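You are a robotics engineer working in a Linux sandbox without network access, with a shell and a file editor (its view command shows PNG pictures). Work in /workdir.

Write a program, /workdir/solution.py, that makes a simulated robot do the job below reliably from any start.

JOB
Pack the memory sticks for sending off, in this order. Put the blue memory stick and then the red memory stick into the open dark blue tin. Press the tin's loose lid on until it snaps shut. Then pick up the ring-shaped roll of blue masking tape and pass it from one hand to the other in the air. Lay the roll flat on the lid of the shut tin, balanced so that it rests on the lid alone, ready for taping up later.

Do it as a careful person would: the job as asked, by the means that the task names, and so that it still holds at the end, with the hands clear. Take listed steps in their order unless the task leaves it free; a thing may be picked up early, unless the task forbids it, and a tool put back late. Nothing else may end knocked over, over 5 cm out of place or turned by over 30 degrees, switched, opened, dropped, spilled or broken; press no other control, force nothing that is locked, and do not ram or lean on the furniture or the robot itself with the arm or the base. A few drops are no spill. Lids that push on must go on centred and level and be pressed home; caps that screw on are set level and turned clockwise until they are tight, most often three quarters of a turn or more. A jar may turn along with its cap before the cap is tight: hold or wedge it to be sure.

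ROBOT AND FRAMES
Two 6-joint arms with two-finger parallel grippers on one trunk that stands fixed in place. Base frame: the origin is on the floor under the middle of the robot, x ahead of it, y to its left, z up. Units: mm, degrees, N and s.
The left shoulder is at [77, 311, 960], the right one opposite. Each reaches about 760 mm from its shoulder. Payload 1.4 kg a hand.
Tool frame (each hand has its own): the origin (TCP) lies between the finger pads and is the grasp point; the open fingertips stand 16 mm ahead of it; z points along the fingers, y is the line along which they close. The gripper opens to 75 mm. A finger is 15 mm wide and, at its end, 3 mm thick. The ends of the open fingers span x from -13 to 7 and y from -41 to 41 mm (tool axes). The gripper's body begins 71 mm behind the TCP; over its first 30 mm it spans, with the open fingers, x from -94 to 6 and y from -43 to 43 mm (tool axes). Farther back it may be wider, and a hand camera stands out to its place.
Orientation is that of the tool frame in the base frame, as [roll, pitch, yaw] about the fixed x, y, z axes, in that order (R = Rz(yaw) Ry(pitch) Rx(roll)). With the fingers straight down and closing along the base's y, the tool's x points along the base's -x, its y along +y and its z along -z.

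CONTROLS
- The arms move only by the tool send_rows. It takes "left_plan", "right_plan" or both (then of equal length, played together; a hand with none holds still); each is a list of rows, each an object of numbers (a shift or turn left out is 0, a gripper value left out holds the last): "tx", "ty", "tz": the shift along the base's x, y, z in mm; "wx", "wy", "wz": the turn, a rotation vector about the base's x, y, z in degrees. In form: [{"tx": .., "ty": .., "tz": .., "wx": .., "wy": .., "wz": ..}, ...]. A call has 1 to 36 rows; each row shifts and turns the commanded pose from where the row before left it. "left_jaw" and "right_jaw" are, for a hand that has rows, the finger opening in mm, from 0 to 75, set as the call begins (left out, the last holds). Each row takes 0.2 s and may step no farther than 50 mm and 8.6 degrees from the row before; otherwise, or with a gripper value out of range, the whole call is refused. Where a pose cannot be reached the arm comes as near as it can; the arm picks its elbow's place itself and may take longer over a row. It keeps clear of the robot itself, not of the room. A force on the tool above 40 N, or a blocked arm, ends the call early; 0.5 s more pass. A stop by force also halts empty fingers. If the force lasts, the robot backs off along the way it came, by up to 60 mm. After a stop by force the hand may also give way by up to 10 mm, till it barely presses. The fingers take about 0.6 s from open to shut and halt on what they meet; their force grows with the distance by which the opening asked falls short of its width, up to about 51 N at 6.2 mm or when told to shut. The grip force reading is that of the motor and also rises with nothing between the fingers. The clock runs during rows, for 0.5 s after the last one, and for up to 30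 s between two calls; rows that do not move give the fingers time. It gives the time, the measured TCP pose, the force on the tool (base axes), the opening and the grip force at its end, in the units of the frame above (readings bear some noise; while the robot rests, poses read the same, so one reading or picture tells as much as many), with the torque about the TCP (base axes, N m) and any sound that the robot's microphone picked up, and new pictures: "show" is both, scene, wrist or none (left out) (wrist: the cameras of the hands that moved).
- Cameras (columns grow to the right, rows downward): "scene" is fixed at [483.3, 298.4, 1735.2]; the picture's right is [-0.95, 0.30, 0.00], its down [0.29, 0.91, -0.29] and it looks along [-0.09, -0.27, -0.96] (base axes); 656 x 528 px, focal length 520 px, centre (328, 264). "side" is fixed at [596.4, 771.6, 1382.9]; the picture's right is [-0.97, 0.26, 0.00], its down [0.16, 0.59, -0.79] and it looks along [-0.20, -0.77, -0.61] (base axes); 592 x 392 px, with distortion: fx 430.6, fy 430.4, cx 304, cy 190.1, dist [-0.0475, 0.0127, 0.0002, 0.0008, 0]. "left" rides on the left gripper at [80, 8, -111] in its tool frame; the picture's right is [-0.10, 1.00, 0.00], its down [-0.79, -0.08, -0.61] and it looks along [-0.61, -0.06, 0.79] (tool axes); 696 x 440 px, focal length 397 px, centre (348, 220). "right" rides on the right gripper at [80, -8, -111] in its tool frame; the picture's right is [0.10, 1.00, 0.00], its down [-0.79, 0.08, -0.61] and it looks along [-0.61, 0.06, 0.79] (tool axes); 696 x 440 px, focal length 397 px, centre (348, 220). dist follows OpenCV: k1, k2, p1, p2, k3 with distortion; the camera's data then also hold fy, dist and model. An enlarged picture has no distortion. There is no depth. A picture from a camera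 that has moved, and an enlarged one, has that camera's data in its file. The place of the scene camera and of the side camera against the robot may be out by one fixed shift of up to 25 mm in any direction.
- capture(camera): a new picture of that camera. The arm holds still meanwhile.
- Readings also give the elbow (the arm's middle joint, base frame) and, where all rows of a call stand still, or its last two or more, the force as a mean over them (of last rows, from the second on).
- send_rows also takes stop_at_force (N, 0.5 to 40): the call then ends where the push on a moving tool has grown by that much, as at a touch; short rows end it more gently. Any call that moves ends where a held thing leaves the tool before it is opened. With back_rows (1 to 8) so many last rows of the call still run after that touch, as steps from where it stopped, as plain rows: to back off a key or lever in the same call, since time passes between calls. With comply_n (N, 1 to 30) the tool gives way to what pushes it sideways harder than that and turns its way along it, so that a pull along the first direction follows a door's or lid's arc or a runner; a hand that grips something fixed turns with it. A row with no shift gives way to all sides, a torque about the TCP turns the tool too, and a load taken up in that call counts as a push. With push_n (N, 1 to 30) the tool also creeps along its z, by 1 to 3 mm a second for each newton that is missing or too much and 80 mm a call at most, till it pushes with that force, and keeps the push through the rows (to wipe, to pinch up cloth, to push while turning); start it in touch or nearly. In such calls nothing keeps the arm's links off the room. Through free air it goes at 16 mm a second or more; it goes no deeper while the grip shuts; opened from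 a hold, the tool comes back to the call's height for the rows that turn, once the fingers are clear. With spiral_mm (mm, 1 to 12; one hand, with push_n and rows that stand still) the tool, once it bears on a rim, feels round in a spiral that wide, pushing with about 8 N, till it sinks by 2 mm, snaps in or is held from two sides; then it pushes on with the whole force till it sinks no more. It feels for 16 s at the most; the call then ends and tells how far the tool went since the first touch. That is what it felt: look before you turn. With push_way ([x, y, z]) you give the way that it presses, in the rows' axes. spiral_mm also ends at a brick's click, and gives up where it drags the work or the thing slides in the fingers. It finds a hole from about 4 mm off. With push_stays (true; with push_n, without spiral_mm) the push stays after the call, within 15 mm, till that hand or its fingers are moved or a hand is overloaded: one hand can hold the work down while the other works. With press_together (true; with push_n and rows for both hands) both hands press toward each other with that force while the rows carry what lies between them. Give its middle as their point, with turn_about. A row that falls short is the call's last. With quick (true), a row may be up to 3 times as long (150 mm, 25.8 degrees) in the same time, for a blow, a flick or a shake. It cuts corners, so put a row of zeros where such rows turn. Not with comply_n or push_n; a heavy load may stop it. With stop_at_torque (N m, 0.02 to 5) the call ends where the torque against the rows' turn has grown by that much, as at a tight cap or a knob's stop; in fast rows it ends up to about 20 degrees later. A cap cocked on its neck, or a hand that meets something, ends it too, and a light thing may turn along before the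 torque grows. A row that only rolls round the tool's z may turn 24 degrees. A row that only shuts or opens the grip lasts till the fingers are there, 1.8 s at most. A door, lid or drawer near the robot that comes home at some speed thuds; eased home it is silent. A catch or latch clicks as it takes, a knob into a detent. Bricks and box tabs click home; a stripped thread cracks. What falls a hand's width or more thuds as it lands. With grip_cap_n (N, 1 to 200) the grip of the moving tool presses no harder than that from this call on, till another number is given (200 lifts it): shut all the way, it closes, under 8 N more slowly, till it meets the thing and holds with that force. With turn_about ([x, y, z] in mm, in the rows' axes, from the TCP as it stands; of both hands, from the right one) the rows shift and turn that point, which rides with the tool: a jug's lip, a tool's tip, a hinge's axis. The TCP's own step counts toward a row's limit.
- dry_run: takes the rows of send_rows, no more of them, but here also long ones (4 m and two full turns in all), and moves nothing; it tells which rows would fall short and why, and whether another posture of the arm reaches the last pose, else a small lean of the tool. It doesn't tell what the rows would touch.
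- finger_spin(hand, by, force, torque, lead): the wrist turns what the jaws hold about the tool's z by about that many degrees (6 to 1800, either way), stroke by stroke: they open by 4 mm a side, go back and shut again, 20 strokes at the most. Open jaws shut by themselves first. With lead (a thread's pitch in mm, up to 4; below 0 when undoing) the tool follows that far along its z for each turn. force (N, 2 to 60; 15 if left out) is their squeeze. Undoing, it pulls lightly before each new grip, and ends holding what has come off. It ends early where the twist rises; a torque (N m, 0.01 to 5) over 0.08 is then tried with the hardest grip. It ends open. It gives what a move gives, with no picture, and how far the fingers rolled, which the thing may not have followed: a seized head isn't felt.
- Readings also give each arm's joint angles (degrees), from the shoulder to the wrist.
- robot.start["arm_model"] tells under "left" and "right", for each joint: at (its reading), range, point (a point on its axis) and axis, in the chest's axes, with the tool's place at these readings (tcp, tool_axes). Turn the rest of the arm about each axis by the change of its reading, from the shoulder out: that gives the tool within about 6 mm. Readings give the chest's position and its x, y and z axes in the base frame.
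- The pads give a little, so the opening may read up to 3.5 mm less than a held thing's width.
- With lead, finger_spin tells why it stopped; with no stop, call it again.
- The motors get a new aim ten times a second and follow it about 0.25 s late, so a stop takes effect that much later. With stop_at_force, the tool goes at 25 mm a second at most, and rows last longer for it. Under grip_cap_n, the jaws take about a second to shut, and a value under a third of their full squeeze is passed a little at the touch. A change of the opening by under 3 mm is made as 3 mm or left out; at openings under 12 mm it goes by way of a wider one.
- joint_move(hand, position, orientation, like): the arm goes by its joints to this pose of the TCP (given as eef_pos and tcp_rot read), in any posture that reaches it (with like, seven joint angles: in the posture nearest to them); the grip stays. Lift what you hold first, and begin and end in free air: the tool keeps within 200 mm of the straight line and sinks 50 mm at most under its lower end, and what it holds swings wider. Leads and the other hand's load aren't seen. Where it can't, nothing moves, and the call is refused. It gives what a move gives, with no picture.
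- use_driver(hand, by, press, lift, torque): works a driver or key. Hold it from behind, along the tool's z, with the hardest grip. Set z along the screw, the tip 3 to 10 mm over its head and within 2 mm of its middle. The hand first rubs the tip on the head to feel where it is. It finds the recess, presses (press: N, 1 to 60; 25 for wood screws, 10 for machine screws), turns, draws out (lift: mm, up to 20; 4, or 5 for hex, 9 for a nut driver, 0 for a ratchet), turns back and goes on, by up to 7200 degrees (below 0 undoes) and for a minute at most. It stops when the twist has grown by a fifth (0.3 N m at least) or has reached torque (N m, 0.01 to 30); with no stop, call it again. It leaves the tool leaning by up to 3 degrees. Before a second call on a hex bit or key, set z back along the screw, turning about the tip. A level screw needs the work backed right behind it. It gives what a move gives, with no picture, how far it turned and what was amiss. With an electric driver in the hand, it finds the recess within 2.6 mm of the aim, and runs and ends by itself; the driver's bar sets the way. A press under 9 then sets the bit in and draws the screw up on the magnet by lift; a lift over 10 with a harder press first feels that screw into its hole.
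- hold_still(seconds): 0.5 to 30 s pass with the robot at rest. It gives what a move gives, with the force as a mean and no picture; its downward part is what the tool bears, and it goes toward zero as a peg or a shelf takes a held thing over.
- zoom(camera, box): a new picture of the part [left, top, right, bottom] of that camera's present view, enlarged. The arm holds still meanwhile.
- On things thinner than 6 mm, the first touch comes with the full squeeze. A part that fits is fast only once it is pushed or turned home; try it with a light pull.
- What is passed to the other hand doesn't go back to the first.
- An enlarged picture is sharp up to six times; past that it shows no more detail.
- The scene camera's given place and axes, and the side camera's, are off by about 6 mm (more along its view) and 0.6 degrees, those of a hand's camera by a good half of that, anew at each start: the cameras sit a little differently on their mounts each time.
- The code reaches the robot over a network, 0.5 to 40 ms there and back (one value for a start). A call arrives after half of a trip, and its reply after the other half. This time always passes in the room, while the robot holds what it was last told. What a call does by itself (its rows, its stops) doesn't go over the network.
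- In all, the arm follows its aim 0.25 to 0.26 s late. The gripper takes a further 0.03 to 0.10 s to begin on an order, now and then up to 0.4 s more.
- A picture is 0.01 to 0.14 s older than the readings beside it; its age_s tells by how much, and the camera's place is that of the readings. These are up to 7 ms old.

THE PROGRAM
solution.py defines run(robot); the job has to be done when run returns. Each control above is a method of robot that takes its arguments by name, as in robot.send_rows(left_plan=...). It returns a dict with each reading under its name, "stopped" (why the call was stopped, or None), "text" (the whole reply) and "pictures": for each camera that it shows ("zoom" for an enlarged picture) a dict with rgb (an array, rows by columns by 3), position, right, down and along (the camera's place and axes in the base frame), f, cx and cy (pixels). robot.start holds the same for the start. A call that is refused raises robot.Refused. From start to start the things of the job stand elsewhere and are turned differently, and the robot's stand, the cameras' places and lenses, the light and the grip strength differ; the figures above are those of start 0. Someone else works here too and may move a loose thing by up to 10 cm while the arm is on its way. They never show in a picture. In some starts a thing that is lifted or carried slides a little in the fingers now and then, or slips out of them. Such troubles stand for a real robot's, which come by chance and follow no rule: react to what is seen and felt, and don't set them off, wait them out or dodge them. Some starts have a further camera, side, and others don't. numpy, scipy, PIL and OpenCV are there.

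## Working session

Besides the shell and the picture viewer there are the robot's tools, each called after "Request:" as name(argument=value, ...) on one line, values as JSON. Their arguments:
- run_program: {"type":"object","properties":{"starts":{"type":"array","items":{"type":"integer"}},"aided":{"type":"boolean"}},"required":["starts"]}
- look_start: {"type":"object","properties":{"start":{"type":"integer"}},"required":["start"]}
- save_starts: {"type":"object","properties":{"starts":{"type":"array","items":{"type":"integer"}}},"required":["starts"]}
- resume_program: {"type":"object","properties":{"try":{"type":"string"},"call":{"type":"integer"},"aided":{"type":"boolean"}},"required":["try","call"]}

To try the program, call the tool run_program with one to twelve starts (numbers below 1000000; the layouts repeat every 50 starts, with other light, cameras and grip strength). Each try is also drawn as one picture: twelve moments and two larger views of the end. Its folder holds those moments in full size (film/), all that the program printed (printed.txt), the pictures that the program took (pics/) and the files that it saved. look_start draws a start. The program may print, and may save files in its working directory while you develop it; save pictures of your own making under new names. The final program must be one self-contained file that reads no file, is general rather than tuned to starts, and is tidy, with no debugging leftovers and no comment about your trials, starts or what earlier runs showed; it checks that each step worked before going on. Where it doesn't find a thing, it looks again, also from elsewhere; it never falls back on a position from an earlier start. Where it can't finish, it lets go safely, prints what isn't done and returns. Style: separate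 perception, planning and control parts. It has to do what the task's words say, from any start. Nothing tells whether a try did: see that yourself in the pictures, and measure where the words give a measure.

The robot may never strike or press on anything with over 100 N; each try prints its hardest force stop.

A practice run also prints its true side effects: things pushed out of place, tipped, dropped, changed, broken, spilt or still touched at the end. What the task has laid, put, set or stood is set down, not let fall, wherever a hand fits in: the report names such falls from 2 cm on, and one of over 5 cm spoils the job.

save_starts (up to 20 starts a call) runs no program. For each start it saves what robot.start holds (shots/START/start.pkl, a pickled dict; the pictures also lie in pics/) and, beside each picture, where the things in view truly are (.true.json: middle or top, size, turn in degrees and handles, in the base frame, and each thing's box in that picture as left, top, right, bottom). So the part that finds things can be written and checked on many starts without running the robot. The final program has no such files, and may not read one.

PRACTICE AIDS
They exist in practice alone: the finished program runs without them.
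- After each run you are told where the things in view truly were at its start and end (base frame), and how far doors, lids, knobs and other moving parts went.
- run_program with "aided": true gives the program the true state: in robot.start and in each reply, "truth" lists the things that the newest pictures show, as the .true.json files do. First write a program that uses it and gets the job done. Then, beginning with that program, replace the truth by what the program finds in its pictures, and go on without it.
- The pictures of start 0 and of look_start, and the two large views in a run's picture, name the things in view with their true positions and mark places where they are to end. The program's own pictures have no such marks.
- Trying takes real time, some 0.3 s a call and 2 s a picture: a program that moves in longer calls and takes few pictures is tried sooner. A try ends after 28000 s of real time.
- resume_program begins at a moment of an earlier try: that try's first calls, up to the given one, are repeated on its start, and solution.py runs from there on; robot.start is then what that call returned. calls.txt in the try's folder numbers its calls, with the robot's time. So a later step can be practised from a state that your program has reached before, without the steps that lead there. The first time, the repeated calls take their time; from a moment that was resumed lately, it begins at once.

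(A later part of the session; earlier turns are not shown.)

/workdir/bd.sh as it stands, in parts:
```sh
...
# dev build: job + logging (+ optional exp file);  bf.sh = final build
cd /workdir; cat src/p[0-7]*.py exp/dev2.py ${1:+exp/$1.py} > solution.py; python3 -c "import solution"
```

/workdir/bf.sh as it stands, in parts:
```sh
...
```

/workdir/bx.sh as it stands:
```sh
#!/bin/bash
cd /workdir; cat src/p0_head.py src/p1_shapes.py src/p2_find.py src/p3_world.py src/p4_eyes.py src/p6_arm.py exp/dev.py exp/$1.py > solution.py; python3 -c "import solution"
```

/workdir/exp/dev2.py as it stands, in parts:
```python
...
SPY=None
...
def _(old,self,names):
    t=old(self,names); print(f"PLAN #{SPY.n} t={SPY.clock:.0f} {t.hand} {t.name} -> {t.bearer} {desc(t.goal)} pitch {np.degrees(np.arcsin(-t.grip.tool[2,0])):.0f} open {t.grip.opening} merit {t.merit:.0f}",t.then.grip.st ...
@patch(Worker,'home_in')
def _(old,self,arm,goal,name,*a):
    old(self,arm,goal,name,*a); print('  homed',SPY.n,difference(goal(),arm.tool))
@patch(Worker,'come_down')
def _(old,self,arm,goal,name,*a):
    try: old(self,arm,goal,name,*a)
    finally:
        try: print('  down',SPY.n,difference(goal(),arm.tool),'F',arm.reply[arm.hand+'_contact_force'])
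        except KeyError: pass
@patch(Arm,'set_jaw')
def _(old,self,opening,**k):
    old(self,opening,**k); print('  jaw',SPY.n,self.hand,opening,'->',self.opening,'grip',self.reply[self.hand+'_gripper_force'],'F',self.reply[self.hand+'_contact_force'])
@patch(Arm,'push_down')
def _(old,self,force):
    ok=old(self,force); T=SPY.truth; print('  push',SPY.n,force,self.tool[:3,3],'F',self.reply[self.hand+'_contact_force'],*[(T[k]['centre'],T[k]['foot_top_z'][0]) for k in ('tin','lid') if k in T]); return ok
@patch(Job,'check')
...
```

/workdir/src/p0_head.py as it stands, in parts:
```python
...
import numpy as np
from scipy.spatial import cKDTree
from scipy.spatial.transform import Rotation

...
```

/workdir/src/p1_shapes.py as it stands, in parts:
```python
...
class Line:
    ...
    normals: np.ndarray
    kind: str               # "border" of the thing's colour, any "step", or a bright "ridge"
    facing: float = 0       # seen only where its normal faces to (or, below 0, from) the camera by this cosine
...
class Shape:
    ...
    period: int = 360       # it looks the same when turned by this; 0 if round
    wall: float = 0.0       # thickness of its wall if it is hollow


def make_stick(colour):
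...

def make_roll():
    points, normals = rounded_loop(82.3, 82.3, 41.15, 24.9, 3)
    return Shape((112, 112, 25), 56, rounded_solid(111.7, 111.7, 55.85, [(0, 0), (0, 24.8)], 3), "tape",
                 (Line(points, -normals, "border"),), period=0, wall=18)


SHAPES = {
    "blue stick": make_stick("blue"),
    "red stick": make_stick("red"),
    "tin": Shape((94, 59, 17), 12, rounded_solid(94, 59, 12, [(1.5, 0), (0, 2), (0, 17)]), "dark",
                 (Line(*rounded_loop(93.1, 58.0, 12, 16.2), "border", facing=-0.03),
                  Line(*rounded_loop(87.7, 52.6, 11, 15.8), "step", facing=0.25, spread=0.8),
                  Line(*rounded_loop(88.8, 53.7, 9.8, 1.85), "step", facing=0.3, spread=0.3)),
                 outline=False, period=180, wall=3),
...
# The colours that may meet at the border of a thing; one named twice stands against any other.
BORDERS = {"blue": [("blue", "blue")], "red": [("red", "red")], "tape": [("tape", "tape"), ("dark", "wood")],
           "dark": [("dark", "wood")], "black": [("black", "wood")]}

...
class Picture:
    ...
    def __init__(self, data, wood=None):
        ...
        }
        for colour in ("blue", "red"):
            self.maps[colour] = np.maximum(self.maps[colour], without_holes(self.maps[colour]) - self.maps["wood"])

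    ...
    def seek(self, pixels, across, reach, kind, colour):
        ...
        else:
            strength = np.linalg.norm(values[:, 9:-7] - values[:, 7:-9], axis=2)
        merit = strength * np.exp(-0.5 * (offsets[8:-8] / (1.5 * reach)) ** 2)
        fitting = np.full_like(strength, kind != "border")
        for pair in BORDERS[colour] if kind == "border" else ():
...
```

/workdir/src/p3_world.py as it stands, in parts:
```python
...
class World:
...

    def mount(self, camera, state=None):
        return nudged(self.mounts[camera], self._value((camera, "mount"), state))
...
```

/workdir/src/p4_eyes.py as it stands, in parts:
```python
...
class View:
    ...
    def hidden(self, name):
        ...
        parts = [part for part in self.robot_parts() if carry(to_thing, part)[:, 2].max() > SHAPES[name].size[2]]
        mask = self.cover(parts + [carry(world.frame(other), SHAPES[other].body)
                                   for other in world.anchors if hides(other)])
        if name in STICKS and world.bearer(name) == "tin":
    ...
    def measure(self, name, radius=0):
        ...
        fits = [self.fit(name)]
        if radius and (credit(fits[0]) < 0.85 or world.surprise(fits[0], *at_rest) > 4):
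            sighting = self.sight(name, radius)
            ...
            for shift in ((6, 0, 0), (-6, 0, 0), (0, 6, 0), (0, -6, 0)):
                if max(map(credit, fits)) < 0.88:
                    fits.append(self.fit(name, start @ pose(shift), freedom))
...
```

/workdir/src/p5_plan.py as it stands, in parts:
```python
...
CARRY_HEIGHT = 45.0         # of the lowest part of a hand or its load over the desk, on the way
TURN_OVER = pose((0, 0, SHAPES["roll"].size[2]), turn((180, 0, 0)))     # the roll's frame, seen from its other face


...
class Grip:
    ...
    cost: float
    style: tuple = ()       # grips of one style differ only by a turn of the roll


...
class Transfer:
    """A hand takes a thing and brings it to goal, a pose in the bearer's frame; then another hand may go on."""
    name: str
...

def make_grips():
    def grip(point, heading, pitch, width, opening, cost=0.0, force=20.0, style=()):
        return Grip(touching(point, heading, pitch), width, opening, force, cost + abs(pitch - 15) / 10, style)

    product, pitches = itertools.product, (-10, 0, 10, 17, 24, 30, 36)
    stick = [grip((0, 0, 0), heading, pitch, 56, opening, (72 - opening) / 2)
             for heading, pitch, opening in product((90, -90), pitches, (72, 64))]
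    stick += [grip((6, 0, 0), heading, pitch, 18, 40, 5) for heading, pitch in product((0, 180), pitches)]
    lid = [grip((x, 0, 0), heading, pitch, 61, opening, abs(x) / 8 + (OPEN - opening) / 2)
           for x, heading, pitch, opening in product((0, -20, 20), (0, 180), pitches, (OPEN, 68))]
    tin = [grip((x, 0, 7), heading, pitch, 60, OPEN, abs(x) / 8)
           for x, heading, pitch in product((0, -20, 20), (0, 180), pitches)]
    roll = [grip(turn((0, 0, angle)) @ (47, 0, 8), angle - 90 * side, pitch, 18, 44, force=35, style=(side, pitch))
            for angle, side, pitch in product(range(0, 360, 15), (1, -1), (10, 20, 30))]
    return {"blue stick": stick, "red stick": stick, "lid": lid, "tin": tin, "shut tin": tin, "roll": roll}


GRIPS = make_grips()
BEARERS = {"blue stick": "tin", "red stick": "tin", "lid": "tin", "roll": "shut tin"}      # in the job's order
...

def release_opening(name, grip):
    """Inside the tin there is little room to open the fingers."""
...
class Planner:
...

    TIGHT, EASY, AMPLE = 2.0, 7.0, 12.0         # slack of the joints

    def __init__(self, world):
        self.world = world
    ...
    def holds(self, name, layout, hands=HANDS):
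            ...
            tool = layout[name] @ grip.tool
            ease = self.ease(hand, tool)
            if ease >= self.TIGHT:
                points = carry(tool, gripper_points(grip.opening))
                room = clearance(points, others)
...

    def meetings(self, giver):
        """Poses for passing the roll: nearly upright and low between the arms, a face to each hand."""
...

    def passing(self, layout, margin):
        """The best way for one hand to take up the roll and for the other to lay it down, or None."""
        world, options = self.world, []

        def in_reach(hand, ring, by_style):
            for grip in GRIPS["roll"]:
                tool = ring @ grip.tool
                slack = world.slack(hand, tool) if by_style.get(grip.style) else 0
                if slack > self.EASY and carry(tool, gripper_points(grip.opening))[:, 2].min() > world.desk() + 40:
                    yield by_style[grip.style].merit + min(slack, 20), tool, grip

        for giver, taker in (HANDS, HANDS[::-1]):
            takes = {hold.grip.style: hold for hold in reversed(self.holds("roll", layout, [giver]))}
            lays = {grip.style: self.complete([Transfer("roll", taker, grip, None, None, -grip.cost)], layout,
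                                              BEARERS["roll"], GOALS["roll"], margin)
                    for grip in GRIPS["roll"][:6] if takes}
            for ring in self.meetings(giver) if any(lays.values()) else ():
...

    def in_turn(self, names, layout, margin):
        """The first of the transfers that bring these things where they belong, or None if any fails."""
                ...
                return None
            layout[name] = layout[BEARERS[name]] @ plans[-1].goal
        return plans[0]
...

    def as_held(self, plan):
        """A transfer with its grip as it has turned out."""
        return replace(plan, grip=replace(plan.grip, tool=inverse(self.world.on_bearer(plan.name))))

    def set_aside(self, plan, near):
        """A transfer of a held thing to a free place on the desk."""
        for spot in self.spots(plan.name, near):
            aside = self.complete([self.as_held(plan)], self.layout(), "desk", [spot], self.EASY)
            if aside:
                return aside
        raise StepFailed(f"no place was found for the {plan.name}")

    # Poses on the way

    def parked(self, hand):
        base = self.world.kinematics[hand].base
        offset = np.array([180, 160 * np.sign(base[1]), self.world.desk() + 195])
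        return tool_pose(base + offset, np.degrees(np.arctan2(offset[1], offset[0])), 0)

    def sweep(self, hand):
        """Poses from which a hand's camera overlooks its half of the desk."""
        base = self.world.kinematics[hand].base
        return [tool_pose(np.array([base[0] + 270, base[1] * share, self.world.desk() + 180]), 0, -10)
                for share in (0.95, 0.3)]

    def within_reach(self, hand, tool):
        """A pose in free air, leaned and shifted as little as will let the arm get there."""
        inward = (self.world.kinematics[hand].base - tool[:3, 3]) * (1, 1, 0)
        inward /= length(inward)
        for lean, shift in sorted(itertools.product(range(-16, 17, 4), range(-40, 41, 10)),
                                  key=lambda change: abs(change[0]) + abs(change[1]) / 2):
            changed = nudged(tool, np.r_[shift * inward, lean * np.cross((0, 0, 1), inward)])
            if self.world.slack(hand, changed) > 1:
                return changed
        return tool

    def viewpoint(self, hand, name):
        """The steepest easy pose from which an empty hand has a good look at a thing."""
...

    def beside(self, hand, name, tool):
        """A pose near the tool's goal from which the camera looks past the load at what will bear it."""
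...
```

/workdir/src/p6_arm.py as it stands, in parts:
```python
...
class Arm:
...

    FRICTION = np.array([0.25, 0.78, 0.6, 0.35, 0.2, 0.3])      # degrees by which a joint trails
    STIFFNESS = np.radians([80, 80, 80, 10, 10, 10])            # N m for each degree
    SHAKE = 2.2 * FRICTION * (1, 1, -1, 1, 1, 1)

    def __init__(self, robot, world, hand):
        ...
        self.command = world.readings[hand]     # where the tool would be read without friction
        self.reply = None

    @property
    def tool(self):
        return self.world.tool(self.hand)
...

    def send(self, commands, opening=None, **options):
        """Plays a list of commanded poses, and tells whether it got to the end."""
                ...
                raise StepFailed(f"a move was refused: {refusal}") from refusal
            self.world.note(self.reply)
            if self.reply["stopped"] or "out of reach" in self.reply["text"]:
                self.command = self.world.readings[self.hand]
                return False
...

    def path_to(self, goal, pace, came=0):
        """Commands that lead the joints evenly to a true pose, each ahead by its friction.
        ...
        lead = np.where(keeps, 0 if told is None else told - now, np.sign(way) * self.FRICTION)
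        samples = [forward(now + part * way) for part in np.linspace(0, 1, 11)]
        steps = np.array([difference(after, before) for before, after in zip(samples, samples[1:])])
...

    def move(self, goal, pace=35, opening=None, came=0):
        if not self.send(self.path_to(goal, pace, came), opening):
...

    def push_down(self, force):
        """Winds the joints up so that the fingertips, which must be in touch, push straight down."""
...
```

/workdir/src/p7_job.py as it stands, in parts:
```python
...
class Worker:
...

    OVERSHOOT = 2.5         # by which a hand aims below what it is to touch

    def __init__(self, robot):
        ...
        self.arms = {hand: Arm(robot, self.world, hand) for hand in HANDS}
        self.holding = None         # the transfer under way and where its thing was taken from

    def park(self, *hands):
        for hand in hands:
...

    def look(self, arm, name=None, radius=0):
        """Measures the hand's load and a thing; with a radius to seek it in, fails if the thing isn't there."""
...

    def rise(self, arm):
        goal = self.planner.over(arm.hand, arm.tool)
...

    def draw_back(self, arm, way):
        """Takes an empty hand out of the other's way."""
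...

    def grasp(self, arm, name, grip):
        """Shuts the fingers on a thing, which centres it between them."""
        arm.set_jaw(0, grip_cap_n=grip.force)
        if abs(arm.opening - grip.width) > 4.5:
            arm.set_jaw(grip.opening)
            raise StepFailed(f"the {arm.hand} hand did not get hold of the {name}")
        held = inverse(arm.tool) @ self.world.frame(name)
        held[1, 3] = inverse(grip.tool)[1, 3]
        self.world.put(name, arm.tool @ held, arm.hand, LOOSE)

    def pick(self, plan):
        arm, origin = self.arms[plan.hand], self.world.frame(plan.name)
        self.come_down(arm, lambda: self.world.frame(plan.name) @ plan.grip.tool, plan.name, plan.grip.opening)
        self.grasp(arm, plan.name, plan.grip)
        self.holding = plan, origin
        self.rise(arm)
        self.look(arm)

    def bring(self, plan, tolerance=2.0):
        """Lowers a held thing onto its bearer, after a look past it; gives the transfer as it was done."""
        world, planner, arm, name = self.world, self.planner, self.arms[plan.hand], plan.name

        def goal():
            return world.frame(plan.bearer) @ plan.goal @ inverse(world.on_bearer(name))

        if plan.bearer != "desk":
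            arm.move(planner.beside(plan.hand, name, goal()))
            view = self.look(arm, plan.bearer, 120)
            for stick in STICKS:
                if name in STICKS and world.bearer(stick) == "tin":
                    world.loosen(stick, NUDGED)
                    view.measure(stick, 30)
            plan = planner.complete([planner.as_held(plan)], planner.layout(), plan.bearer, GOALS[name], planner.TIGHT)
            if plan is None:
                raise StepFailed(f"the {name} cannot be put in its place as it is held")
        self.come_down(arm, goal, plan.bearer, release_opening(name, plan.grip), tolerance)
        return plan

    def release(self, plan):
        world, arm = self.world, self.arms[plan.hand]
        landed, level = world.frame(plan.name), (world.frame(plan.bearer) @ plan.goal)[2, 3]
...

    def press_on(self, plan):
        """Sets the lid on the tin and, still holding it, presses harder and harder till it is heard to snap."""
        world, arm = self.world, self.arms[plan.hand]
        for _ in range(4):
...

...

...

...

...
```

View /tmp/m.png

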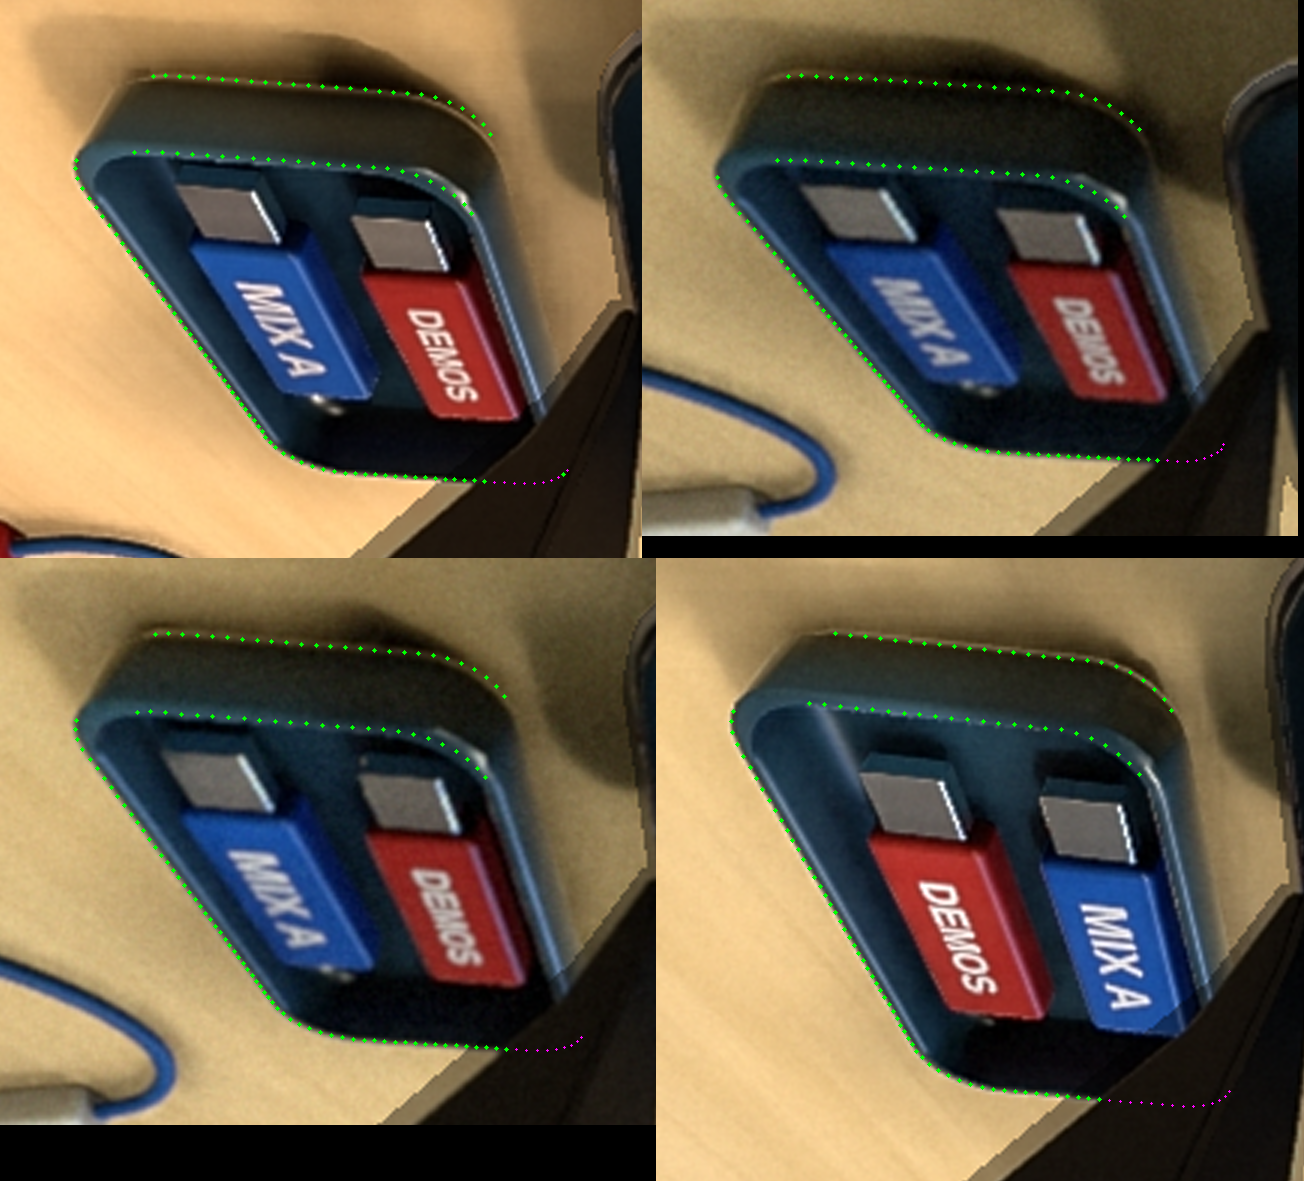

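```bash
cd /workdir && python3 - <<'EOF'
from sub import sub
sub('src/p1_shapes.py','"step", facing=0.25, spread=0.8','"step", facing=0.35, spread=0.8')
sub('src/p1_shapes.py','"step", facing=0.3, spread=0.3','"step", facing=0.35, spread=0.4')
sub('src/p1_shapes.py','''kind: str               # "border" of the thing's colour, any "step", or a bright "ridge"''','''kind: str               # "border" of the thing's colour, a "step" from dark to bright, or a bright "ridge"''')
sub('src/p1_shapes.py','''        else:
            strength = np.linalg.norm(values[:, 9:-7] - values[:, 7:-9], axis=2)
''','''        elif kind == "step":
            strength = (values[:, 9:-7] - values[:, 7:-9]).sum(2) / np.sqrt(3)
        else:
            strength = np.linalg.norm(values[:, 9:-7] - values[:, 7:-9], axis=2)
''')
EOF
sed -i 's/for sx_,sy_ in .*/for sx_,sy_ in ((1,1),):/' t28.py; python3 t28.py; python3 t29.py; python3 t27.py; python3 t23.py | tail -5
```

```text
1 1 hover 34 [-0.35  0.11 -0.37  1.  ] [1.24 0.99 2.   0.06]
1 1 beside 10 [-0.42  2.26  0.64  0.98] [2.08 2.16 1.68 0.07]
0.25 0.3 [8.31 2.83 2.58 2.55 1.02 1.51 9.06 7.39 5.11 3.08]
0.35 0.35 [9.08 2.8  2.4  2.67 0.89 1.51 8.77 4.56 2.27 3.08]
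0.45 0.4 [6.29 2.71 2.33 2.68 0.85 1.49 8.06 6.58 2.19 3.08]
69
25 rol 0 0.73/0.12 | tin 0 0.84/0.74 | lid 0 0.53/0.21 | blu 0 0.54/0.37 | red 0 0.46/0.44
26 rol 0 0.79/0.13 | tin 0 0.92/0.90 | lid 0 0.95/0.21 | blu 0 0.53/0.45 | red 0 0.58/0.53
27 rol 0 0.85/0.18 | tin 0 0.93/0.88 | lid 0 0.92/0.25 | blu - 0.00/0.48 | red 1 0.46/0.59
28 rol 0 0.83/0.16 | tin 0 0.90/0.86 | lid 0 0.93/0.19 | blu 0 0.59/0.49 | red 1 0.52/0.53
29 rol 0 0.84/0.11 | tin 1 0.84/0.85 | lid 0 0.88/0.22 | blu 0 0.79/0.33 | red 0 0.67/0.30Traceback (most recent call last):
  File "/workdir/t27.py", line 49, in <module>
    print(p,[np.median(np.abs(np.concatenate([r for r,m in zip(R,M) if m[1]==k]))).round(2) for k in range(3)])
                              ~~~~~~~~~~~~~~^^^^^^^^^^^^^^^^^^^^^^^^^^^^^^^^^^^^
ValueError: need at least one array to concatenate
```

```bash
cd /workdir && cat > t30.py <<'EOF'
exec(open('t28.py').read().split("for sx_,sy_")[0])
for run,n,V,view,hid in items:
    P=V.picture; eye=inverse(view)[:3,3]
    if n not in (187,150,200,96,86,130,137,127,204): continue
    line=SHAPES['tin'].lines[2]; pts,ac=P.line_in_view(line,view); m=abs(pts[:,1])<12; px=P.project(carry(view,pts[m]))
    z=carry(view,pts[m])[:,2].mean()/P.focal[0]; off=np.arange(-4,4.1,0.5)/z
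    print(run[2:],n,P._profiles(P.rgb,px,ac[m],off,1).mean((0,2)).round().astype(int))
EOF
python3 t30.py
```

```text
4_start0 187 [37 34 30 26 24 38 65 61 43 46 49 55 62 68 75 80 86]
5_start0 86 [ 44  43  41  38  37  43  83  97  83  87  93  98 105 112 117 120 124]
5_start0 96 [49 46 44 44 45 48 53 64 77 48 48 48 48 48 48 48 48]
5_start0 130 [ 43  41  40  39  38  35  34  48  91  85  80  86  90  96 103 108 111]
5_start0 137 [49 47 44 42 41 43 46 52 63 88 62 66 66 70 72 72 74]
5_start1 150 [22 20 17 14 11 11 16 27 29 19 16 19 23 28 33 37 42]
5_start1 200 [32 31 30 28 26 24 22 20 23 39 55 50 42 47 52 59 65]
5_start1 204 [27 26 25 24 24 24 25 27 33 52 49 39 39 39 39 39 39]
5_start7 96 [40 39 38 36 35 33 31 35 71 81 62 66 70 77 85 91 96]
5_start7 127 [33 31 30 29 31 33 38 43 52 44 37 37 37 37 37 37 37]
5_start7 130 [40 38 37 36 36 40 44 51 58 40 37 37 37 36 36 35 35]
```

```bash
cd /workdir && cat tau2.py | head -30; cat > t31.py <<'EOF'
import sys
runs=sys.argv[1:]; sys.argv=['x']
exec(open('rp.py').read().split("if __name__")[0])
np.set_printoptions(precision=2)
FR=np.array([0.25, 0.78, 0.6, 0.35, 0.2, 0.3])
for run in runs:
  L=pickle.load(open(f'runs/{run}/log.pkl','rb')); W=World(L[0])
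  for h in HANDS:
    W.note(L[0]); K=W.kinematics[h]; c=W.readings[h]; R=[]; S=[]
    for e in L[1:]:
        if e['call']!='send_rows' or h+'_plan' not in e['args']: continue
        j0=W.joints[h]; rows=e['args'][h+'_plan']; js=[]
        for r in rows: c=nudged(c,np.array([r[k] for k in ('tx','ty','tz','wx','wy','wz')])); js.append(K.joints_for(c))
        W.note(e)
        if e['stopped'] or 'out of reach' in e['text']: c=W.readings[h]; continue
        if any(j is None for j in js) or len(js)<3: continue
        d=np.diff(np.array(js),axis=0); mono=(np.abs(d.sum(0))>0.9*np.abs(d).sum(0)); way=W.joints[h]-j0
        ok=mono&(np.abs(way)>1.0)&(W.readings[h][2,3]>790)
        R.append(np.where(ok,js[-1]-W.joints[h],np.nan)); S.append(np.sign(way))
    R=np.array(R); S=np.array(S)
    if len(R)<8: continue
    up=np.nanmean(np.where(S>0,R,np.nan),0); dn=np.nanmean(np.where(S<0,R,np.nan),0); res=R-np.where(S>0,up,dn)
    ac=[np.corrcoef(x[:-1],x[1:])[0,1] for x in (r[np.isfinite(r)] for r in res.T)]
    print(run,h[0],'fric',(up-dn)/2,'bias',(up+dn)/2,'sd',np.nanstd(res,0),'ac',np.array(ac))
EOF
python3 t31.py 014_start0 015_start0 015_start1 015_start7 2>&1 | grep -v Warn
```

```text
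exec(open('tau.py').read().split("if __name__")[0])
run=sys.argv[1]; L=pickle.load(open(f'runs/{run}/log.pkl','rb'))
for d in taus(run):
    if int(sys.argv[2])<=d['i']<=int(sys.argv[3]): print(d['i'],d['h'][0],'%2d'%d['n'],'way',np.clip(d['way'],-9.9,9.9)[:4],'trail',d['trail'],'F',np.array(L[d['i']][d['h']+'_contact_force']),np.array(L[d['i']][d['h']+'_moment']))
014_start0 l fric [0.17 0.72 0.47 0.27 0.4  0.32] bias [ 0.01 -0.01 -0.19  0.14 -0.12 -0.03] sd [0.08 0.31 0.36 0.28 0.19 0.22] ac [-0.12 -0.21 -0.21 -0.1   0.64  0.13]
014_start0 r fric [0.22 0.72 0.3  0.3  0.33 0.31] bias [-0.03 -0.11 -0.01 -0.05 -0.05 -0.  ] sd [0.1  0.32 0.41 0.31 0.09 0.23] ac [-0.13  0.    0.09  0.12 -0.09 -0.17]
015_start0 l fric [0.15 0.75 0.45 0.28 0.33 0.16] bias [-0.01 -0.09 -0.06 -0.16 -0.01  0.04] sd [0.07 0.32 0.34 0.28 0.12 0.23] ac [-0.23 -0.38 -0.   -0.18  0.09 -0.21]
015_start0 r fric [0.22 0.84 0.33 0.29 0.31 0.28] bias [-0.04 -0.1  -0.03 -0.07 -0.07  0.04] sd [0.09 0.26 0.39 0.33 0.16 0.14] ac [ 0.11 -0.08  0.23  0.13  0.12 -0.  ]
015_start1 l fric [0.2  0.77 0.4  0.45 0.2  0.25] bias [ 0.05 -0.1  -0.15 -0.02 -0.07  0.15] sd [0.09 0.26 0.35 0.37 0.12 0.26] ac [ 0.12  0.07  0.05 -0.    0.34  0.37]
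015_start1 r fric [ 0.21  0.83 -0.09  0.06  0.28  0.32] bias [ 0.27 -0.41 -0.72  0.39  0.51 -0.01] sd [0.76 0.88 2.34 2.05 1.06 0.66] ac [0.39 0.46 0.61 0.72 0.44 0.28]
015_start7 l fric [0.29 0.69 0.42 0.37 0.44 0.33] bias [ 0.04 -0.19 -0.14 -0.02 -0.06  0.09] sd [0.11 0.27 0.41 0.56 0.14 0.22] ac [-0.12 -0.13 -0.57 -0.11 -0.2   0.26]
015_start7 r fric [0.22 0.65 0.36 0.33 0.4  0.16] bias [-0.05 -0.09 -0.06 -0.05  0.01 -0.04] sd [0.13 0.22 0.25 0.29 0.22 0.24] ac [-0.27  0.24 -0.24  0.03 -0.44 -0.04]
```

```bash
cd /workdir && cat > t31.py <<'EOF'
import sys
runs=sys.argv[1:]; sys.argv=['x']
exec(open('rp.py').read().split("if __name__")[0])
np.set_printoptions(precision=2)
FR=np.array([0.21, 0.75, 0.4, 0.3, 0.33, 0.27]); A=[]
for run in runs:
  L=pickle.load(open(f'runs/{run}/log.pkl','rb')); W=World(L[0])
  for h in HANDS:
    W.note(L[0]); K=W.kinematics[h]; c=W.readings[h]
    for e in L[1:]:
        if e['call']!='send_rows' or h+'_plan' not in e['args']: continue
        j0=W.joints[h]; rows=e['args'][h+'_plan']; js=[]
        for r in rows: c=nudged(c,np.array([r[k] for k in ('tx','ty','tz','wx','wy','wz')])); js.append(K.joints_for(c))
        W.note(e)
        if e['stopped'] or 'out of reach' in e['text']: break
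        if any(j is None for j in js) or len(js)<3: continue
        d=np.diff(np.array(js),axis=0); mono=(np.abs(d.sum(0))>0.8*np.abs(d).sum(0)); way=W.joints[h]-j0
        if (mono&(np.abs(way)>0.7))[:4].all() and W.readings[h][2,3]>790 and len(rows)<36:
            j=js[-1]-np.sign(way)*FR; err=carry(W.readings[h],TIP)-carry(K.forward(j),TIP)
            A.append([*(turn((0,0,-K.sign*j[0]))@err),*(W.joints[h]-j)[:4],np.abs(d[-1]).max(),*np.sign(way)[:4],*np.abs(d[-2])[:4]])
A=np.array(A); print(len(A),'mean',A[:,:7].mean(0),'sd',A[:,:7].std(0)); print(np.corrcoef(A[:,3:7].T))
for lo,hi in ((0,.3),(.3,.7),(.7,1.5),(1.5,9)):
    m=(A[:,7]>lo)&(A[:,7]<=hi); print(lo,hi,m.sum(),A[m,:7].std(0),'overshoot',(A[m,3:7]*A[m,8:12]).mean(0))
EOF
python3 t31.py 012_start0 013_start0 014_start0 015_start0 015_start1 015_start7 2>&1 | grep -v Warn
```

```text
150 mean [-0.31  0.03 -0.78  0.01  0.03  0.03  0.02] sd [1.34 0.98 1.83 0.12 0.31 0.41 0.36]
[[ 1.   -0.02 -0.05  0.  ]
 [-0.02  1.   -0.67  0.34]
 [-0.05 -0.67  1.   -0.54]
 [ 0.    0.34 -0.54  1.  ]]
0 0.3 29 [1.66 1.31 1.15 0.09 0.26 0.49 0.27] overshoot [0.02 0.12 0.17 0.13]
0.3 0.7 57 [0.93 0.86 1.38 0.13 0.33 0.31 0.33] overshoot [-0.03  0.13  0.01  0.  ]
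0.7 1.5 33 [1.24 1.02 2.36 0.13 0.28 0.38 0.41] overshoot [-0.01  0.07  0.06  0.06]
1.5 9 31 [1.02 0.64 1.89 0.09 0.29 0.48 0.38] overshoot [ 0.01 -0.08 -0.16 -0.08]
```

```bash
cd /workdir && cp -r src src_bak4 && python3 - <<'EOF'
from sub import sub
import re
def cut(file,a,b,new):
    s=open(file).read(); i=s.index(a); j=s.index(b,i) if b else len(s); open(file,'w').write(s[:i]+new+s[j:])
sub('src/p0_head.py','from scipy.spatial import cKDTree\n','')
# shapes
sub('src/p1_shapes.py','''    wall: float = 0.0       # thickness of its wall if it is hollow
''','''    wall: float = 0.0       # thickness of its wall if it is hollow
    pieces: tuple = ()      # convex parts, if one can look through it
''')
cut('src/p1_shapes.py','def make_roll','SHAPES = {','''def make_roll():
    points, normals = rounded_loop(82.3, 82.3, 41.15, 24.9, 3)
    section = box((41, 56.5), (0,), (0, 25))
    pieces = [np.vstack([section @ turn((0, 0, angle + step)) for step in (0, 15)]) for angle in range(0, 360, 15)]
    return Shape((112, 112, 25), 56, rounded_solid(111.7, 111.7, 55.85, [(0, 0), (0, 24.8)], 3), "tape",
                 (Line(points, -normals, "border"),), period=0, wall=18, pieces=tuple(pieces))


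''')
sub('src/p1_shapes.py','''BORDERS = {"blue": [("blue", "blue")], "red": [("red", "red")], "tape": [("tape", "tape"), ("dark", "wood")],
           "dark": [("dark", "wood")], "black": [("black", "wood")]}''',
'''BORDERS = {"blue": [("blue", "blue"), ("not wood", "wood")], "red": [("red", "red"), ("not wood", "wood")],
           "tape": [("tape", "tape"), ("dark", "wood")], "dark": [("dark", "wood")], "black": [("black", "wood")]}''')
sub('src/p1_shapes.py','''        for colour in ("blue", "red"):
            self.maps[colour] =''','''        self.maps["not wood"] = 1 - self.maps["wood"]
        for colour in ("blue", "red"):
            self.maps[colour] =''')
sub('src/p4_eyes.py','''        mask = self.cover(parts + [carry(world.frame(other), SHAPES[other].body)
                                   for other in world.anchors if hides(other)])''',
'''        mask = self.cover(parts + [carry(world.frame(other), piece) for other in world.anchors if hides(other)
                                   for piece in SHAPES[other].pieces or [SHAPES[other].body]])''')
sub('src/p4_eyes.py','if radius and (credit(fits[0]) < 0.85 or','if radius and (credit(fits[0]) < 0.95 or')
sub('src/p4_eyes.py','if max(map(credit, fits)) < 0.88:','if max(map(credit, fits)) < 0.95:')
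# planner
sub('src/p5_plan.py','''TURN_OVER = pose((0, 0, SHAPES["roll"].size[2]), turn((180, 0, 0)))     # the roll's frame, seen from its other face
''','''SIDES = {"left": 1, "right": -1}        # each hand takes the roll's wall on its own side
''')
sub('src/p5_plan.py','''    style: tuple = ()       # grips of one style differ only by a turn of the roll
''','''    pitch: float
    hands: tuple = HANDS
''')
cut('src/p5_plan.py','def make_grips','GRIPS = ','''def make_grips():
    def grip(point, heading, pitch, width, opening, cost=0.0, force=20.0, hands=HANDS):
        return Grip(touching(point, heading, pitch), width, opening, force, cost + abs(pitch - 15) / 10, pitch, hands)

    product, pitches = itertools.product, (-10, 0, 10, 17, 24, 30, 36)
    stick = [grip((0, 0, 0), heading, pitch, 56, opening, (72 - opening) / 2)
             for heading, pitch, opening in product((90, -90), pitches, (72, 64))]
    stick += [grip((6, 0, 0), heading, pitch, 18, 40, 5) for heading, pitch in product((0, 180), pitches)]
    lid = [grip((x, 0, 0), heading, pitch, 61, opening, abs(x) / 8 + (OPEN - opening) / 2)
           for x, heading, pitch, opening in product((0, -20, 20), (0, 180), pitches, (OPEN, 68))]
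    tin = [grip((x, 0, 7), heading, pitch, 60, OPEN, abs(x) / 8)
           for x, heading, pitch in product((0, -20, 20), (0, 180), pitches)]
    roll = [grip(turn((0, 0, angle)) @ (47, 0, 8), angle - 90 * SIDES[hand], pitch, 18, 46, force=35, hands=(hand,))
            for angle, hand, pitch in product(range(0, 360, 15), HANDS, (5, 12, 20, 28, 35))]
    return {"blue stick": stick, "red stick": stick, "lid": lid, "tin": tin, "shut tin": tin, "roll": roll}


''')
sub('src/p5_plan.py','''            ease = self.ease(hand, tool)
            if ease >= self.TIGHT:
                points''','''            ease = self.ease(hand, tool) if hand in grip.hands else 0
            if ease >= self.TIGHT:
                points''')
cut('src/p5_plan.py','    def meetings','    def in_turn','''    def passing(self, layout, margin):
        """The best way for one hand to take up the roll and for the other to lay it down, or None.

        Hands that differ in pitch have more room side by side.
        """
        options = []
        for giver, taker in (HANDS, HANDS[::-1]):
            takes = self.holds("roll", layout, [giver])
            grips = {grip.pitch: grip for grip in GRIPS["roll"] if takes and taker in grip.hands}
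            lays = [self.complete([Transfer("roll", taker, grip, None, None, -grip.cost)], layout,
                                  BEARERS["roll"], GOALS["roll"], margin) for grip in grips.values()]
            options += [replace(take, then=lay, merit=take.merit + lay.merit + abs(take.grip.pitch - lay.grip.pitch) / 4)
                        for take in takes for lay in lays if lay]
        return max(options, key=lambda option: option.merit, default=None)

''')
sub('src/p5_plan.py','''    def set_aside(''','''    def set_aside(''')
cut('src/p5_plan.py','    def as_held','    def set_aside','''    def as_held(self, plan):
        """A transfer with its grip as it has turned out; a stick that has rolled a little will fall flat by itself."""
        held = self.world.on_bearer(plan.name)
        if plan.name in STICKS:
            held[:3, :3] = plan.grip.tool[:3, :3].T
        return replace(plan, grip=replace(plan.grip, tool=inverse(held)))

    def end_of(self, plan):
        """The tool's pose at the end of a transfer under way."""
        return self.world.frame(plan.bearer) @ plan.goal @ self.as_held(plan).grip.tool

    def taking(self, plan, lean):
        """The taker's grip in the roll's frame: across from the giver, and leaning away from it."""
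        def bearing(tool):
            x, y, _ = carry(tool, TIP)
            return turn((0, 0, np.degrees(np.arctan2(y, x))))

        grip, pivot = plan.then.grip.tool, pose((47, 0, 16))
        across = bearing(self.as_held(plan).grip.tool) @ turn((0, 0, 180))
        return (pose(rotation=across) @ pivot @ pose(rotation=turn((0, lean, 0))) @ inverse(pivot)
                @ pose(rotation=bearing(grip).T) @ grip)

    def meeting(self, plan, least_lean):
        """Where the giver holds the roll out, level and low between the arms, and how far the taker leans."""
        world, hands = self.world, (plan.hand, plan.then.hand)
        giving = self.as_held(plan).grip.tool
        x, y, _ = carry(giving, TIP)
        middle = np.mean([arm.base for arm in world.kinematics.values()], axis=0) + (0, 0, world.desk() + CARRY_HEIGHT)
        for ahead, lean in itertools.product(range(420, 299, -20), least_lean + np.arange(0, 16, 3)):
            ring = flat_pose(*middle + (ahead, 0, 0), 90 * SIDES[plan.hand] - np.degrees(np.arctan2(y, x)))
            tools = ring @ giving, ring @ self.taking(plan, lean)
            if min(map(world.slack, hands, tools)) > self.EASY:
                if length(np.subtract(*map(world.wrist_as_read, hands, tools))) > self.WRISTS_APART:
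                    return tools[0], lean
        raise StepFailed("no place was found to pass the roll")

''')
sub('src/p5_plan.py','''# slack of the joints
''','''# slack of the joints
    WRISTS_APART = 155.0                        # the robot keeps its wrists from coming much nearer
''')
sub('src/p3_world.py','''    def mount(self, camera''','''    def wrist_as_read(self, hand, tool):
        """Where the robot takes a wrist to be when the tool truly has this pose."""
        arm = self.kinematics[hand]
        return carry(arm.forward(self.joints_for(hand, tool)), arm.wrist)

    def mount(self, camera''')
sub('src/p5_plan.py','''    def beside(self''','''    def run_up(self, hand, tool):
        """A small level offset from which every joint that matters comes to a pose without turning back."""
        outward = (tool[:3, 3] - self.world.kinematics[hand].base) * (1, 1, 0)
        return (3 * np.cross((0, 0, SIDES[hand]), outward) - 4 * outward) / length(outward)

    def beside(self''')
# arm
sub('src/p6_arm.py','[0.25, 0.78, 0.6, 0.35, 0.2, 0.3])      #','[0.21, 0.7, 0.35, 0.27, 0.3, 0.27])     #')
sub('src/p6_arm.py','''    SHAKE = 2.2 * FRICTION * (1, 1, -1, 1, 1, 1)
''','')
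sub('src/p6_arm.py','''        self.reply = None
''','''        self.sounds = ""                        # all that was heard since this was last emptied
        self.reply = None
''')
cut('src/p6_arm.py','    @property\n    def heard','    def send','')
sub('src/p6_arm.py','''            self.world.note(self.reply)
''','''            self.world.note(self.reply)
            self.sounds += str(self.reply.get("heard", ""))
''')
cut('src/p6_arm.py','    def path_to','        samples =','''    def path_to(self, goal, pace):
        """Commands that lead the joints evenly to a true pose, each ahead by its friction."""
        now, forward = self.world.joints[self.hand], self.kinematics.forward
        way = self.joints_for(goal) - now
        lead = np.sign(way) * self.FRICTION * (np.abs(way) > 0.25 * self.FRICTION)
''')
cut('src/p6_arm.py','    def move(','    def push_down','''    def move(self, goal, pace=35, opening=None):
        if not self.send(self.path_to(goal, pace), opening):
            raise StepFailed(f"the {self.hand} arm was stopped: {self.reply['stopped'] or 'out of reach'}")

''')
# worker
cut('src/p7_job.py','    def look(','    def rise','''    def look(self, arm):
        """Takes a picture with a hand's camera and measures the hand's load or its fingers."""
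        view, load = self.eyes.view(arm.hand), self.world.load(arm.hand)
        if load:
            view.measure(load, 15)
        else:
            view.measure_fingers()
        return view

    def confirm(self, view, name):
        """Measures a thing, which may have been moved; fails if it isn't anywhere near."""
        if not view.measure(name, 120):
            self.world.forget(name)
            raise StepFailed(f"the {name} is not where it was")
        return view

    def inspect(self, hand, name):
        arm = self.take_turn(hand)
        arm.move(self.planner.viewpoint(hand, name), opening=OPEN)
        return self.confirm(self.look(arm), name)

    def come_down(self, arm, goal, name, opening, blind=False):
        """Lowers a hand to goal(), which follows from a last look at a thing from close by.

        Unless it may go blind, it stays up and returns False if the thing doesn't show.
        """
        planner, hand = self.planner, arm.hand
        aside = planner.run_up(hand, goal())
        for _ in range(3):
            offset = aside + (0, 0, planner.hover_height(hand, goal(), opening))
            arm.move(planner.over(hand, shifted(goal(), 2 * aside)), opening=None if self.world.load(hand) else opening)
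            arm.move(planner.within_reach(hand, shifted(goal(), offset)), pace=12)
            view = self.look(arm)
            if name != "desk" and not view.measure(name, 12) and not blind:
                return False
            miss = difference(shifted(goal(), offset), arm.tool)
            if length(miss[:2]) < 3.5 and length(miss[3:]) < 3:
                break
        arm.move(raised(goal(), -self.OVERSHOOT), pace=5)
        if arm.tool[2, 3] > goal()[2, 3] + 5:
            raise StepFailed(f"the {hand} hand met something on its way down")
        return True

''')
sub('src/p7_job.py','OVERSHOOT = 2.5','OVERSHOOT = 3.0')
sub('src/p7_job.py','''where its thing was taken from
''','''where its thing was taken from
        self.least_lean = 10        # of the taker's hand away from the giver's
''')
cut('src/p7_job.py','    def grasp(','    def release','''    def grasp(self, arm, name, grip):
        arm.set_jaw(0, grip_cap_n=grip.force)
        if not -4.5 < arm.opening - grip.width < 8:
            arm.set_jaw(grip.opening)
            raise StepFailed(f"the {arm.hand} hand did not get hold of the {name}")

    def pick(self, plan):
        world, arm, name, grip = self.world, self.arms[plan.hand], plan.name, plan.grip
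        origin = world.frame(name)
        if not self.come_down(arm, lambda: world.frame(name) @ grip.tool, name, grip.opening):
            raise StepFailed(f"the {name} is not under the hand")
        self.grasp(arm, name, grip)
        held = inverse(arm.tool) @ world.frame(name)
        held[1, 3] = inverse(grip.tool)[1, 3]       # the fingers have centred it
        world.put(name, arm.tool @ held, arm.hand, LOOSE)
        self.holding = plan, origin
        self.rise(arm)
        self.look(arm)

    def aim(self, plan):
        """Looks past a held thing at its bearer, and gives the transfer to the best goal there."""
        world, planner, arm, name = self.world, self.planner, self.arms[plan.hand], plan.name
        arm.move(planner.beside(plan.hand, name, planner.end_of(plan)))
        view = self.confirm(self.look(arm), plan.bearer)
        for stick in STICKS:
            if name in STICKS and world.bearer(stick) == "tin":
                world.loosen(stick, NUDGED)
                view.measure(stick, 30)
        plan = planner.complete([planner.as_held(plan)], planner.layout(), plan.bearer, GOALS[name], planner.TIGHT)
        if plan is None:
            raise StepFailed(f"the {name} cannot be put in its place as it is held")
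        return plan

    def lower(self, plan, blind=False):
        return self.come_down(self.arms[plan.hand], lambda: self.planner.end_of(plan), plan.bearer,
                              release_opening(plan.name, plan.grip), blind)

    def bring(self, plan):
        """Lowers a held thing onto its bearer, and gives the transfer as it was done."""
        for last_try in (False, False, True):
            plan = plan if plan.bearer == "desk" else self.aim(plan)
            if self.lower(plan, blind=last_try):
                break
        return plan

''')
cut('src/p7_job.py','    def press_on','    def put_down','''    def press_on(self, plan):
        """Sets the lid on the tin and, still holding it, presses harder and harder till it is heard to snap."""
        world, arm = self.world, self.arms[plan.hand]
        arm.sounds = ""
        plan = self.bring(plan)
        for tolerance in np.linspace(1.5, 2.5, 9):
            if length((world.frame("lid") - world.frame("tin"))[:2, 3]) < tolerance:
                for force in (6, 12, 17, 21):
                    if "snap" in arm.sounds or not arm.push_down(force):
                        break
                arm.push_down(1)
            if "snap" in arm.sounds:
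                return plan
            world.loosen("tin", NUDGED)
            world.loosen("lid", SLIPPED / 3)
            self.rise(arm)
            if not self.lower(plan):
                plan = self.bring(plan)
        raise StepFailed("the lid did not snap")

    def take_over(self, taker, plan, lean):
        """Closes the taker's fingers on the wall of the roll that the giver holds out."""
        def goal(way):
            return self.world.frame("roll") @ self.planner.taking(plan, lean) @ pose((0, 0, -way))

        for way in (55, 32, 32):
            taker.move(self.planner.within_reach(taker.hand, goal(way)), pace=25, opening=plan.then.grip.opening)
            if not self.look(taker).measure("roll", 30):
                raise StepFailed("the roll is not to be seen from the other hand")
        taker.move(goal(0), pace=7)
        self.grasp(taker, "roll", plan.then.grip)

    def hand_over(self, plan):
        """Passes the roll in the air, the same face up: the giver lets go only when the taker has hold of it."""
        world, planner = self.world, self.planner
        giver, taker = self.arms[plan.hand], self.arms[plan.then.hand]
        giving, lean = planner.meeting(plan, self.least_lean)
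        giver.move(giving)
        self.look(giver)
        waiting = world.frame("roll") @ planner.taking(plan, lean) @ pose((0, 0, -55))
        taker.move(planner.within_reach(taker.hand, shifted(waiting, (0, 60 * SIDES[taker.hand], 0))))
        try:
            self.take_over(taker, plan, lean)
        except StepFailed:
            self.least_lean = min(self.least_lean + 4, 20)
            self.draw_back(taker)
            raise
        giver.set_jaw(60)
        world.put("roll", taker.tool @ inverse(plan.then.grip.tool), taker.hand, 2 * LOOSE)
        self.holding, planner.taker = (plan.then, self.holding[1]), taker.hand
        self.draw_back(giver)
        self.look(taker)

''')
cut('src/p7_job.py','    def draw_back','    def grasp','''    def draw_back(self, arm):
        """Takes an empty hand out of the roll and away from the other hand."""
        clear = arm.tool @ pose((0, 0, -60))
        for goal in (clear, shifted(clear, (0, 70 * SIDES[arm.hand], 0))):
            arm.move(self.planner.within_reach(arm.hand, goal), pace=15)
        self.park(arm.hand)

''')
sub('src/p7_job.py','''        if load == "roll" and world.on_bearer(load)[2, 2] > 0:
            world.put(load, world.frame(load) @ TURN_OVER, arm.hand, LOOSE)
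''','')
cut('src/p7_job.py','        if name not in STICKS:\n            worker.inspect','        frame = world.on_bearer','''        view = worker.inspect(self.planner.nearest_hand(name), "tin" if name in STICKS else name)
        if name == "roll":
            view.measure("shut tin")
        elif name in STICKS and not view.measure(name, 30):
            world.forget(name)
            self.locate([name])
''')
sub('src/p7_job.py','''        if not (name in STICKS and inside or name == "roll" and balanced):''','''        if world.bearer(name) == "desk" or not (name in STICKS and inside or name == "roll" and balanced):''')
# dev logging
cut('exp/dev2.py',"@patch(Worker,'home_in')","@patch(Arm,'set_jaw')",'''@patch(Worker,'come_down')
def _(old,self,arm,goal,name,*a):
    ok=None
    try: ok=old(self,arm,goal,name,*a); return ok
    finally:
        T=SPY.truth; tr=np.subtract(T['lid']['centre'],T['tin']['centre']) if self.world.load(arm.hand)=='lid' and 'lid' in T and 'tin' in T else ''
        try: print('  down',SPY.n,ok,difference(goal(),arm.tool),'F',arm.reply[arm.hand+'_contact_force'],tr)
        except KeyError: pass
@patch(Planner,'meeting')
def _(old,self,*a):
    g,lean=old(self,*a); print('  meeting',g[:3,3],lean); return g,lean
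''')
sub('exp/dev2.py','''-> {t.bearer} {desc(t.goal)} pitch {np.degrees(np.arcsin(-t.grip.tool[2,0])):.0f} open {t.grip.opening} merit {t.merit:.0f}",t.then.grip.style if t.then else \'\')''','''-> {t.bearer} {desc(t.goal) if t.bearer else ''} pitch {t.grip.pitch} open {t.grip.opening} merit {t.merit:.0f}",t.then.grip.pitch if t.then else \'\')''')
cut('t18.py',"        if t.then:","        G=W",'''        if t.then:
            W.put('roll',W.tool(t.hand)@inverse(t.grip.tool),t.hand,[.1]*6)
            try: g,lean=P.meeting(t,10)
            except StepFailed as e: out.append(str(e)); break
            out.append(f"pass {t.hand[0]} {t.grip.pitch} {t.then.grip.pitch} at {g[0,3]:.0f} lean {lean} lay {P.ease(t.then.hand,W.frame('shut tin')@t.then.goal@t.then.grip.tool):.0f}"); break
''')
EOF
./bd.sh && time python3 t18.py
```

```text
Traceback (most recent call last):
  File "/workdir/t18.py", line 12, in <module>
    try: t=P.next_transfer(todo)
           ~~~~~~~~~~~~~~~^^^^^^
  File "<string>", line 224, in next_transfer
  File "<string>", line 191, in in_turn
ValueError: matmul: Input operand 1 does not have enough dimensions (has 0, gufunc core with signature (n?,k),(k,m?)->(n?,m?) requires 1)

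real	0m0.957s
user	0m1.088s
sys	0m0.066s
```

```bash
cd /workdir && python3 - <<'EOF'
from sub import sub
sub('src/p5_plan.py','layout[BEARERS[name]] @ plans[-1].goal','layout[BEARERS[name]] @ (plans[-1].then or plans[-1]).goal')
sub('src/p5_plan.py','''in the bearer's frame; then another hand may go on."""''','''in the bearer's frame, or hands it on to another."""''')
EOF
./bd.sh && time python3 t18.py
```

```text
0 l17 | r30 | r17 | pass l 5 35 at 480 lean 13 lay 22 0.6s
1 r:tin->desk p36 [-20.  20.  -0.] | l36 | r30 | r36 | pass l 5 35 at 479 lean 13 lay 27 0.8s
2 l24 | r30 | r17 | pass l 5 35 at 479 lean 13 lay 17 0.6s
3 l24 | r30 | r24 | pass l 5 35 at 479 lean 13 lay 21 0.6s
4 l17 | r30 | r17 | pass l 35 5 at 472 lean 10 lay 28 0.5s
5 r:tin->desk p17 [-40.  20.  -0.] | l24 | r17 | r17 | pass l 5 35 at 479 lean 13 lay 22 0.9s
6 r30 | r17 | r17 | pass l 5 35 at 479 lean 13 lay 49 0.6s
7 l17 | r30 | r17 | pass l 5 35 at 480 lean 13 lay 46 0.6s
8 l24 | r30 | r17 | pass l 5 35 at 480 lean 13 lay 21 0.6s
9 l24 | r30 | r17 | pass l 5 35 at 479 lean 13 lay 25 0.6s
10 r36 | r17 | r17 | pass l 5 35 at 479 lean 13 lay 40 0.5s
11 l17 | r24 | r17 | pass l 5 35 at 479 lean 13 lay 23 0.6s
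12 l17 | r30 | r36 | pass l 5 35 at 480 lean 13 lay 33 0.6s
13 r30 | r17 | r17 | pass l 5 35 at 480 lean 13 lay 20 0.6s
14 l17 | r17 | r17 | pass l 5 35 at 479 lean 13 lay 23 0.7s
15 l17 | r30 | r17 | pass l 5 35 at 480 lean 13 lay 26 0.6s
16 r30 | r17 | r17 | pass l 5 35 at 480 lean 13 lay 44 0.6s
17 r:tin->desk p36 [-40.  60.  -0.] | l36 | r36 | r36 | pass l 5 35 at 479 lean 13 lay 18 0.9s
18 l:tin->desk p24 [-60. -20.   0.] | l24 | r24 | r36 | pass l 5 35 at 479 lean 13 lay 22 1.3s
19 l17 | r17 | r17 | pass l 5 35 at 480 lean 13 lay 31 0.6s
20 l17 | r30 | r10 | pass l 5 35 at 479 lean 13 lay 25 0.7s
21 l17 | r30 | r17 | pass l 5 35 at 480 lean 13 lay 31 0.6s
22 l17 | r17 | r17 | pass l 5 35 at 479 lean 13 lay 33 0.6s
23 l17 | r17 | r17 | pass l 5 35 at 479 lean 13 lay 26 0.6s
24 r36 | r17 | r17 | pass l 5 35 at 480 lean 13 lay 28 0.6s
25 l:tin->desk p36 [  0.   0. -20.] | r36 | r24 | r36 | pass l 5 35 at 480 lean 13 lay 17 1.3s
26 l17 | r30 | r17 | pass l 5 35 at 479 lean 13 lay 32 0.7s
27 l:tin->desk p17 [  0.   0. -20.] | l17 | r30 | r36 | pass l 5 35 at 480 lean 13 lay 18 1.2s
28 r30 | r17 | r17 | pass l 5 35 at 479 lean 13 lay 21 0.6s
29 l17 | r17 | r10 | pass l 5 35 at 479 lean 13 lay 35 0.7s
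real	0m24.201s
user	0m24.237s
sys	0m0.189s
```

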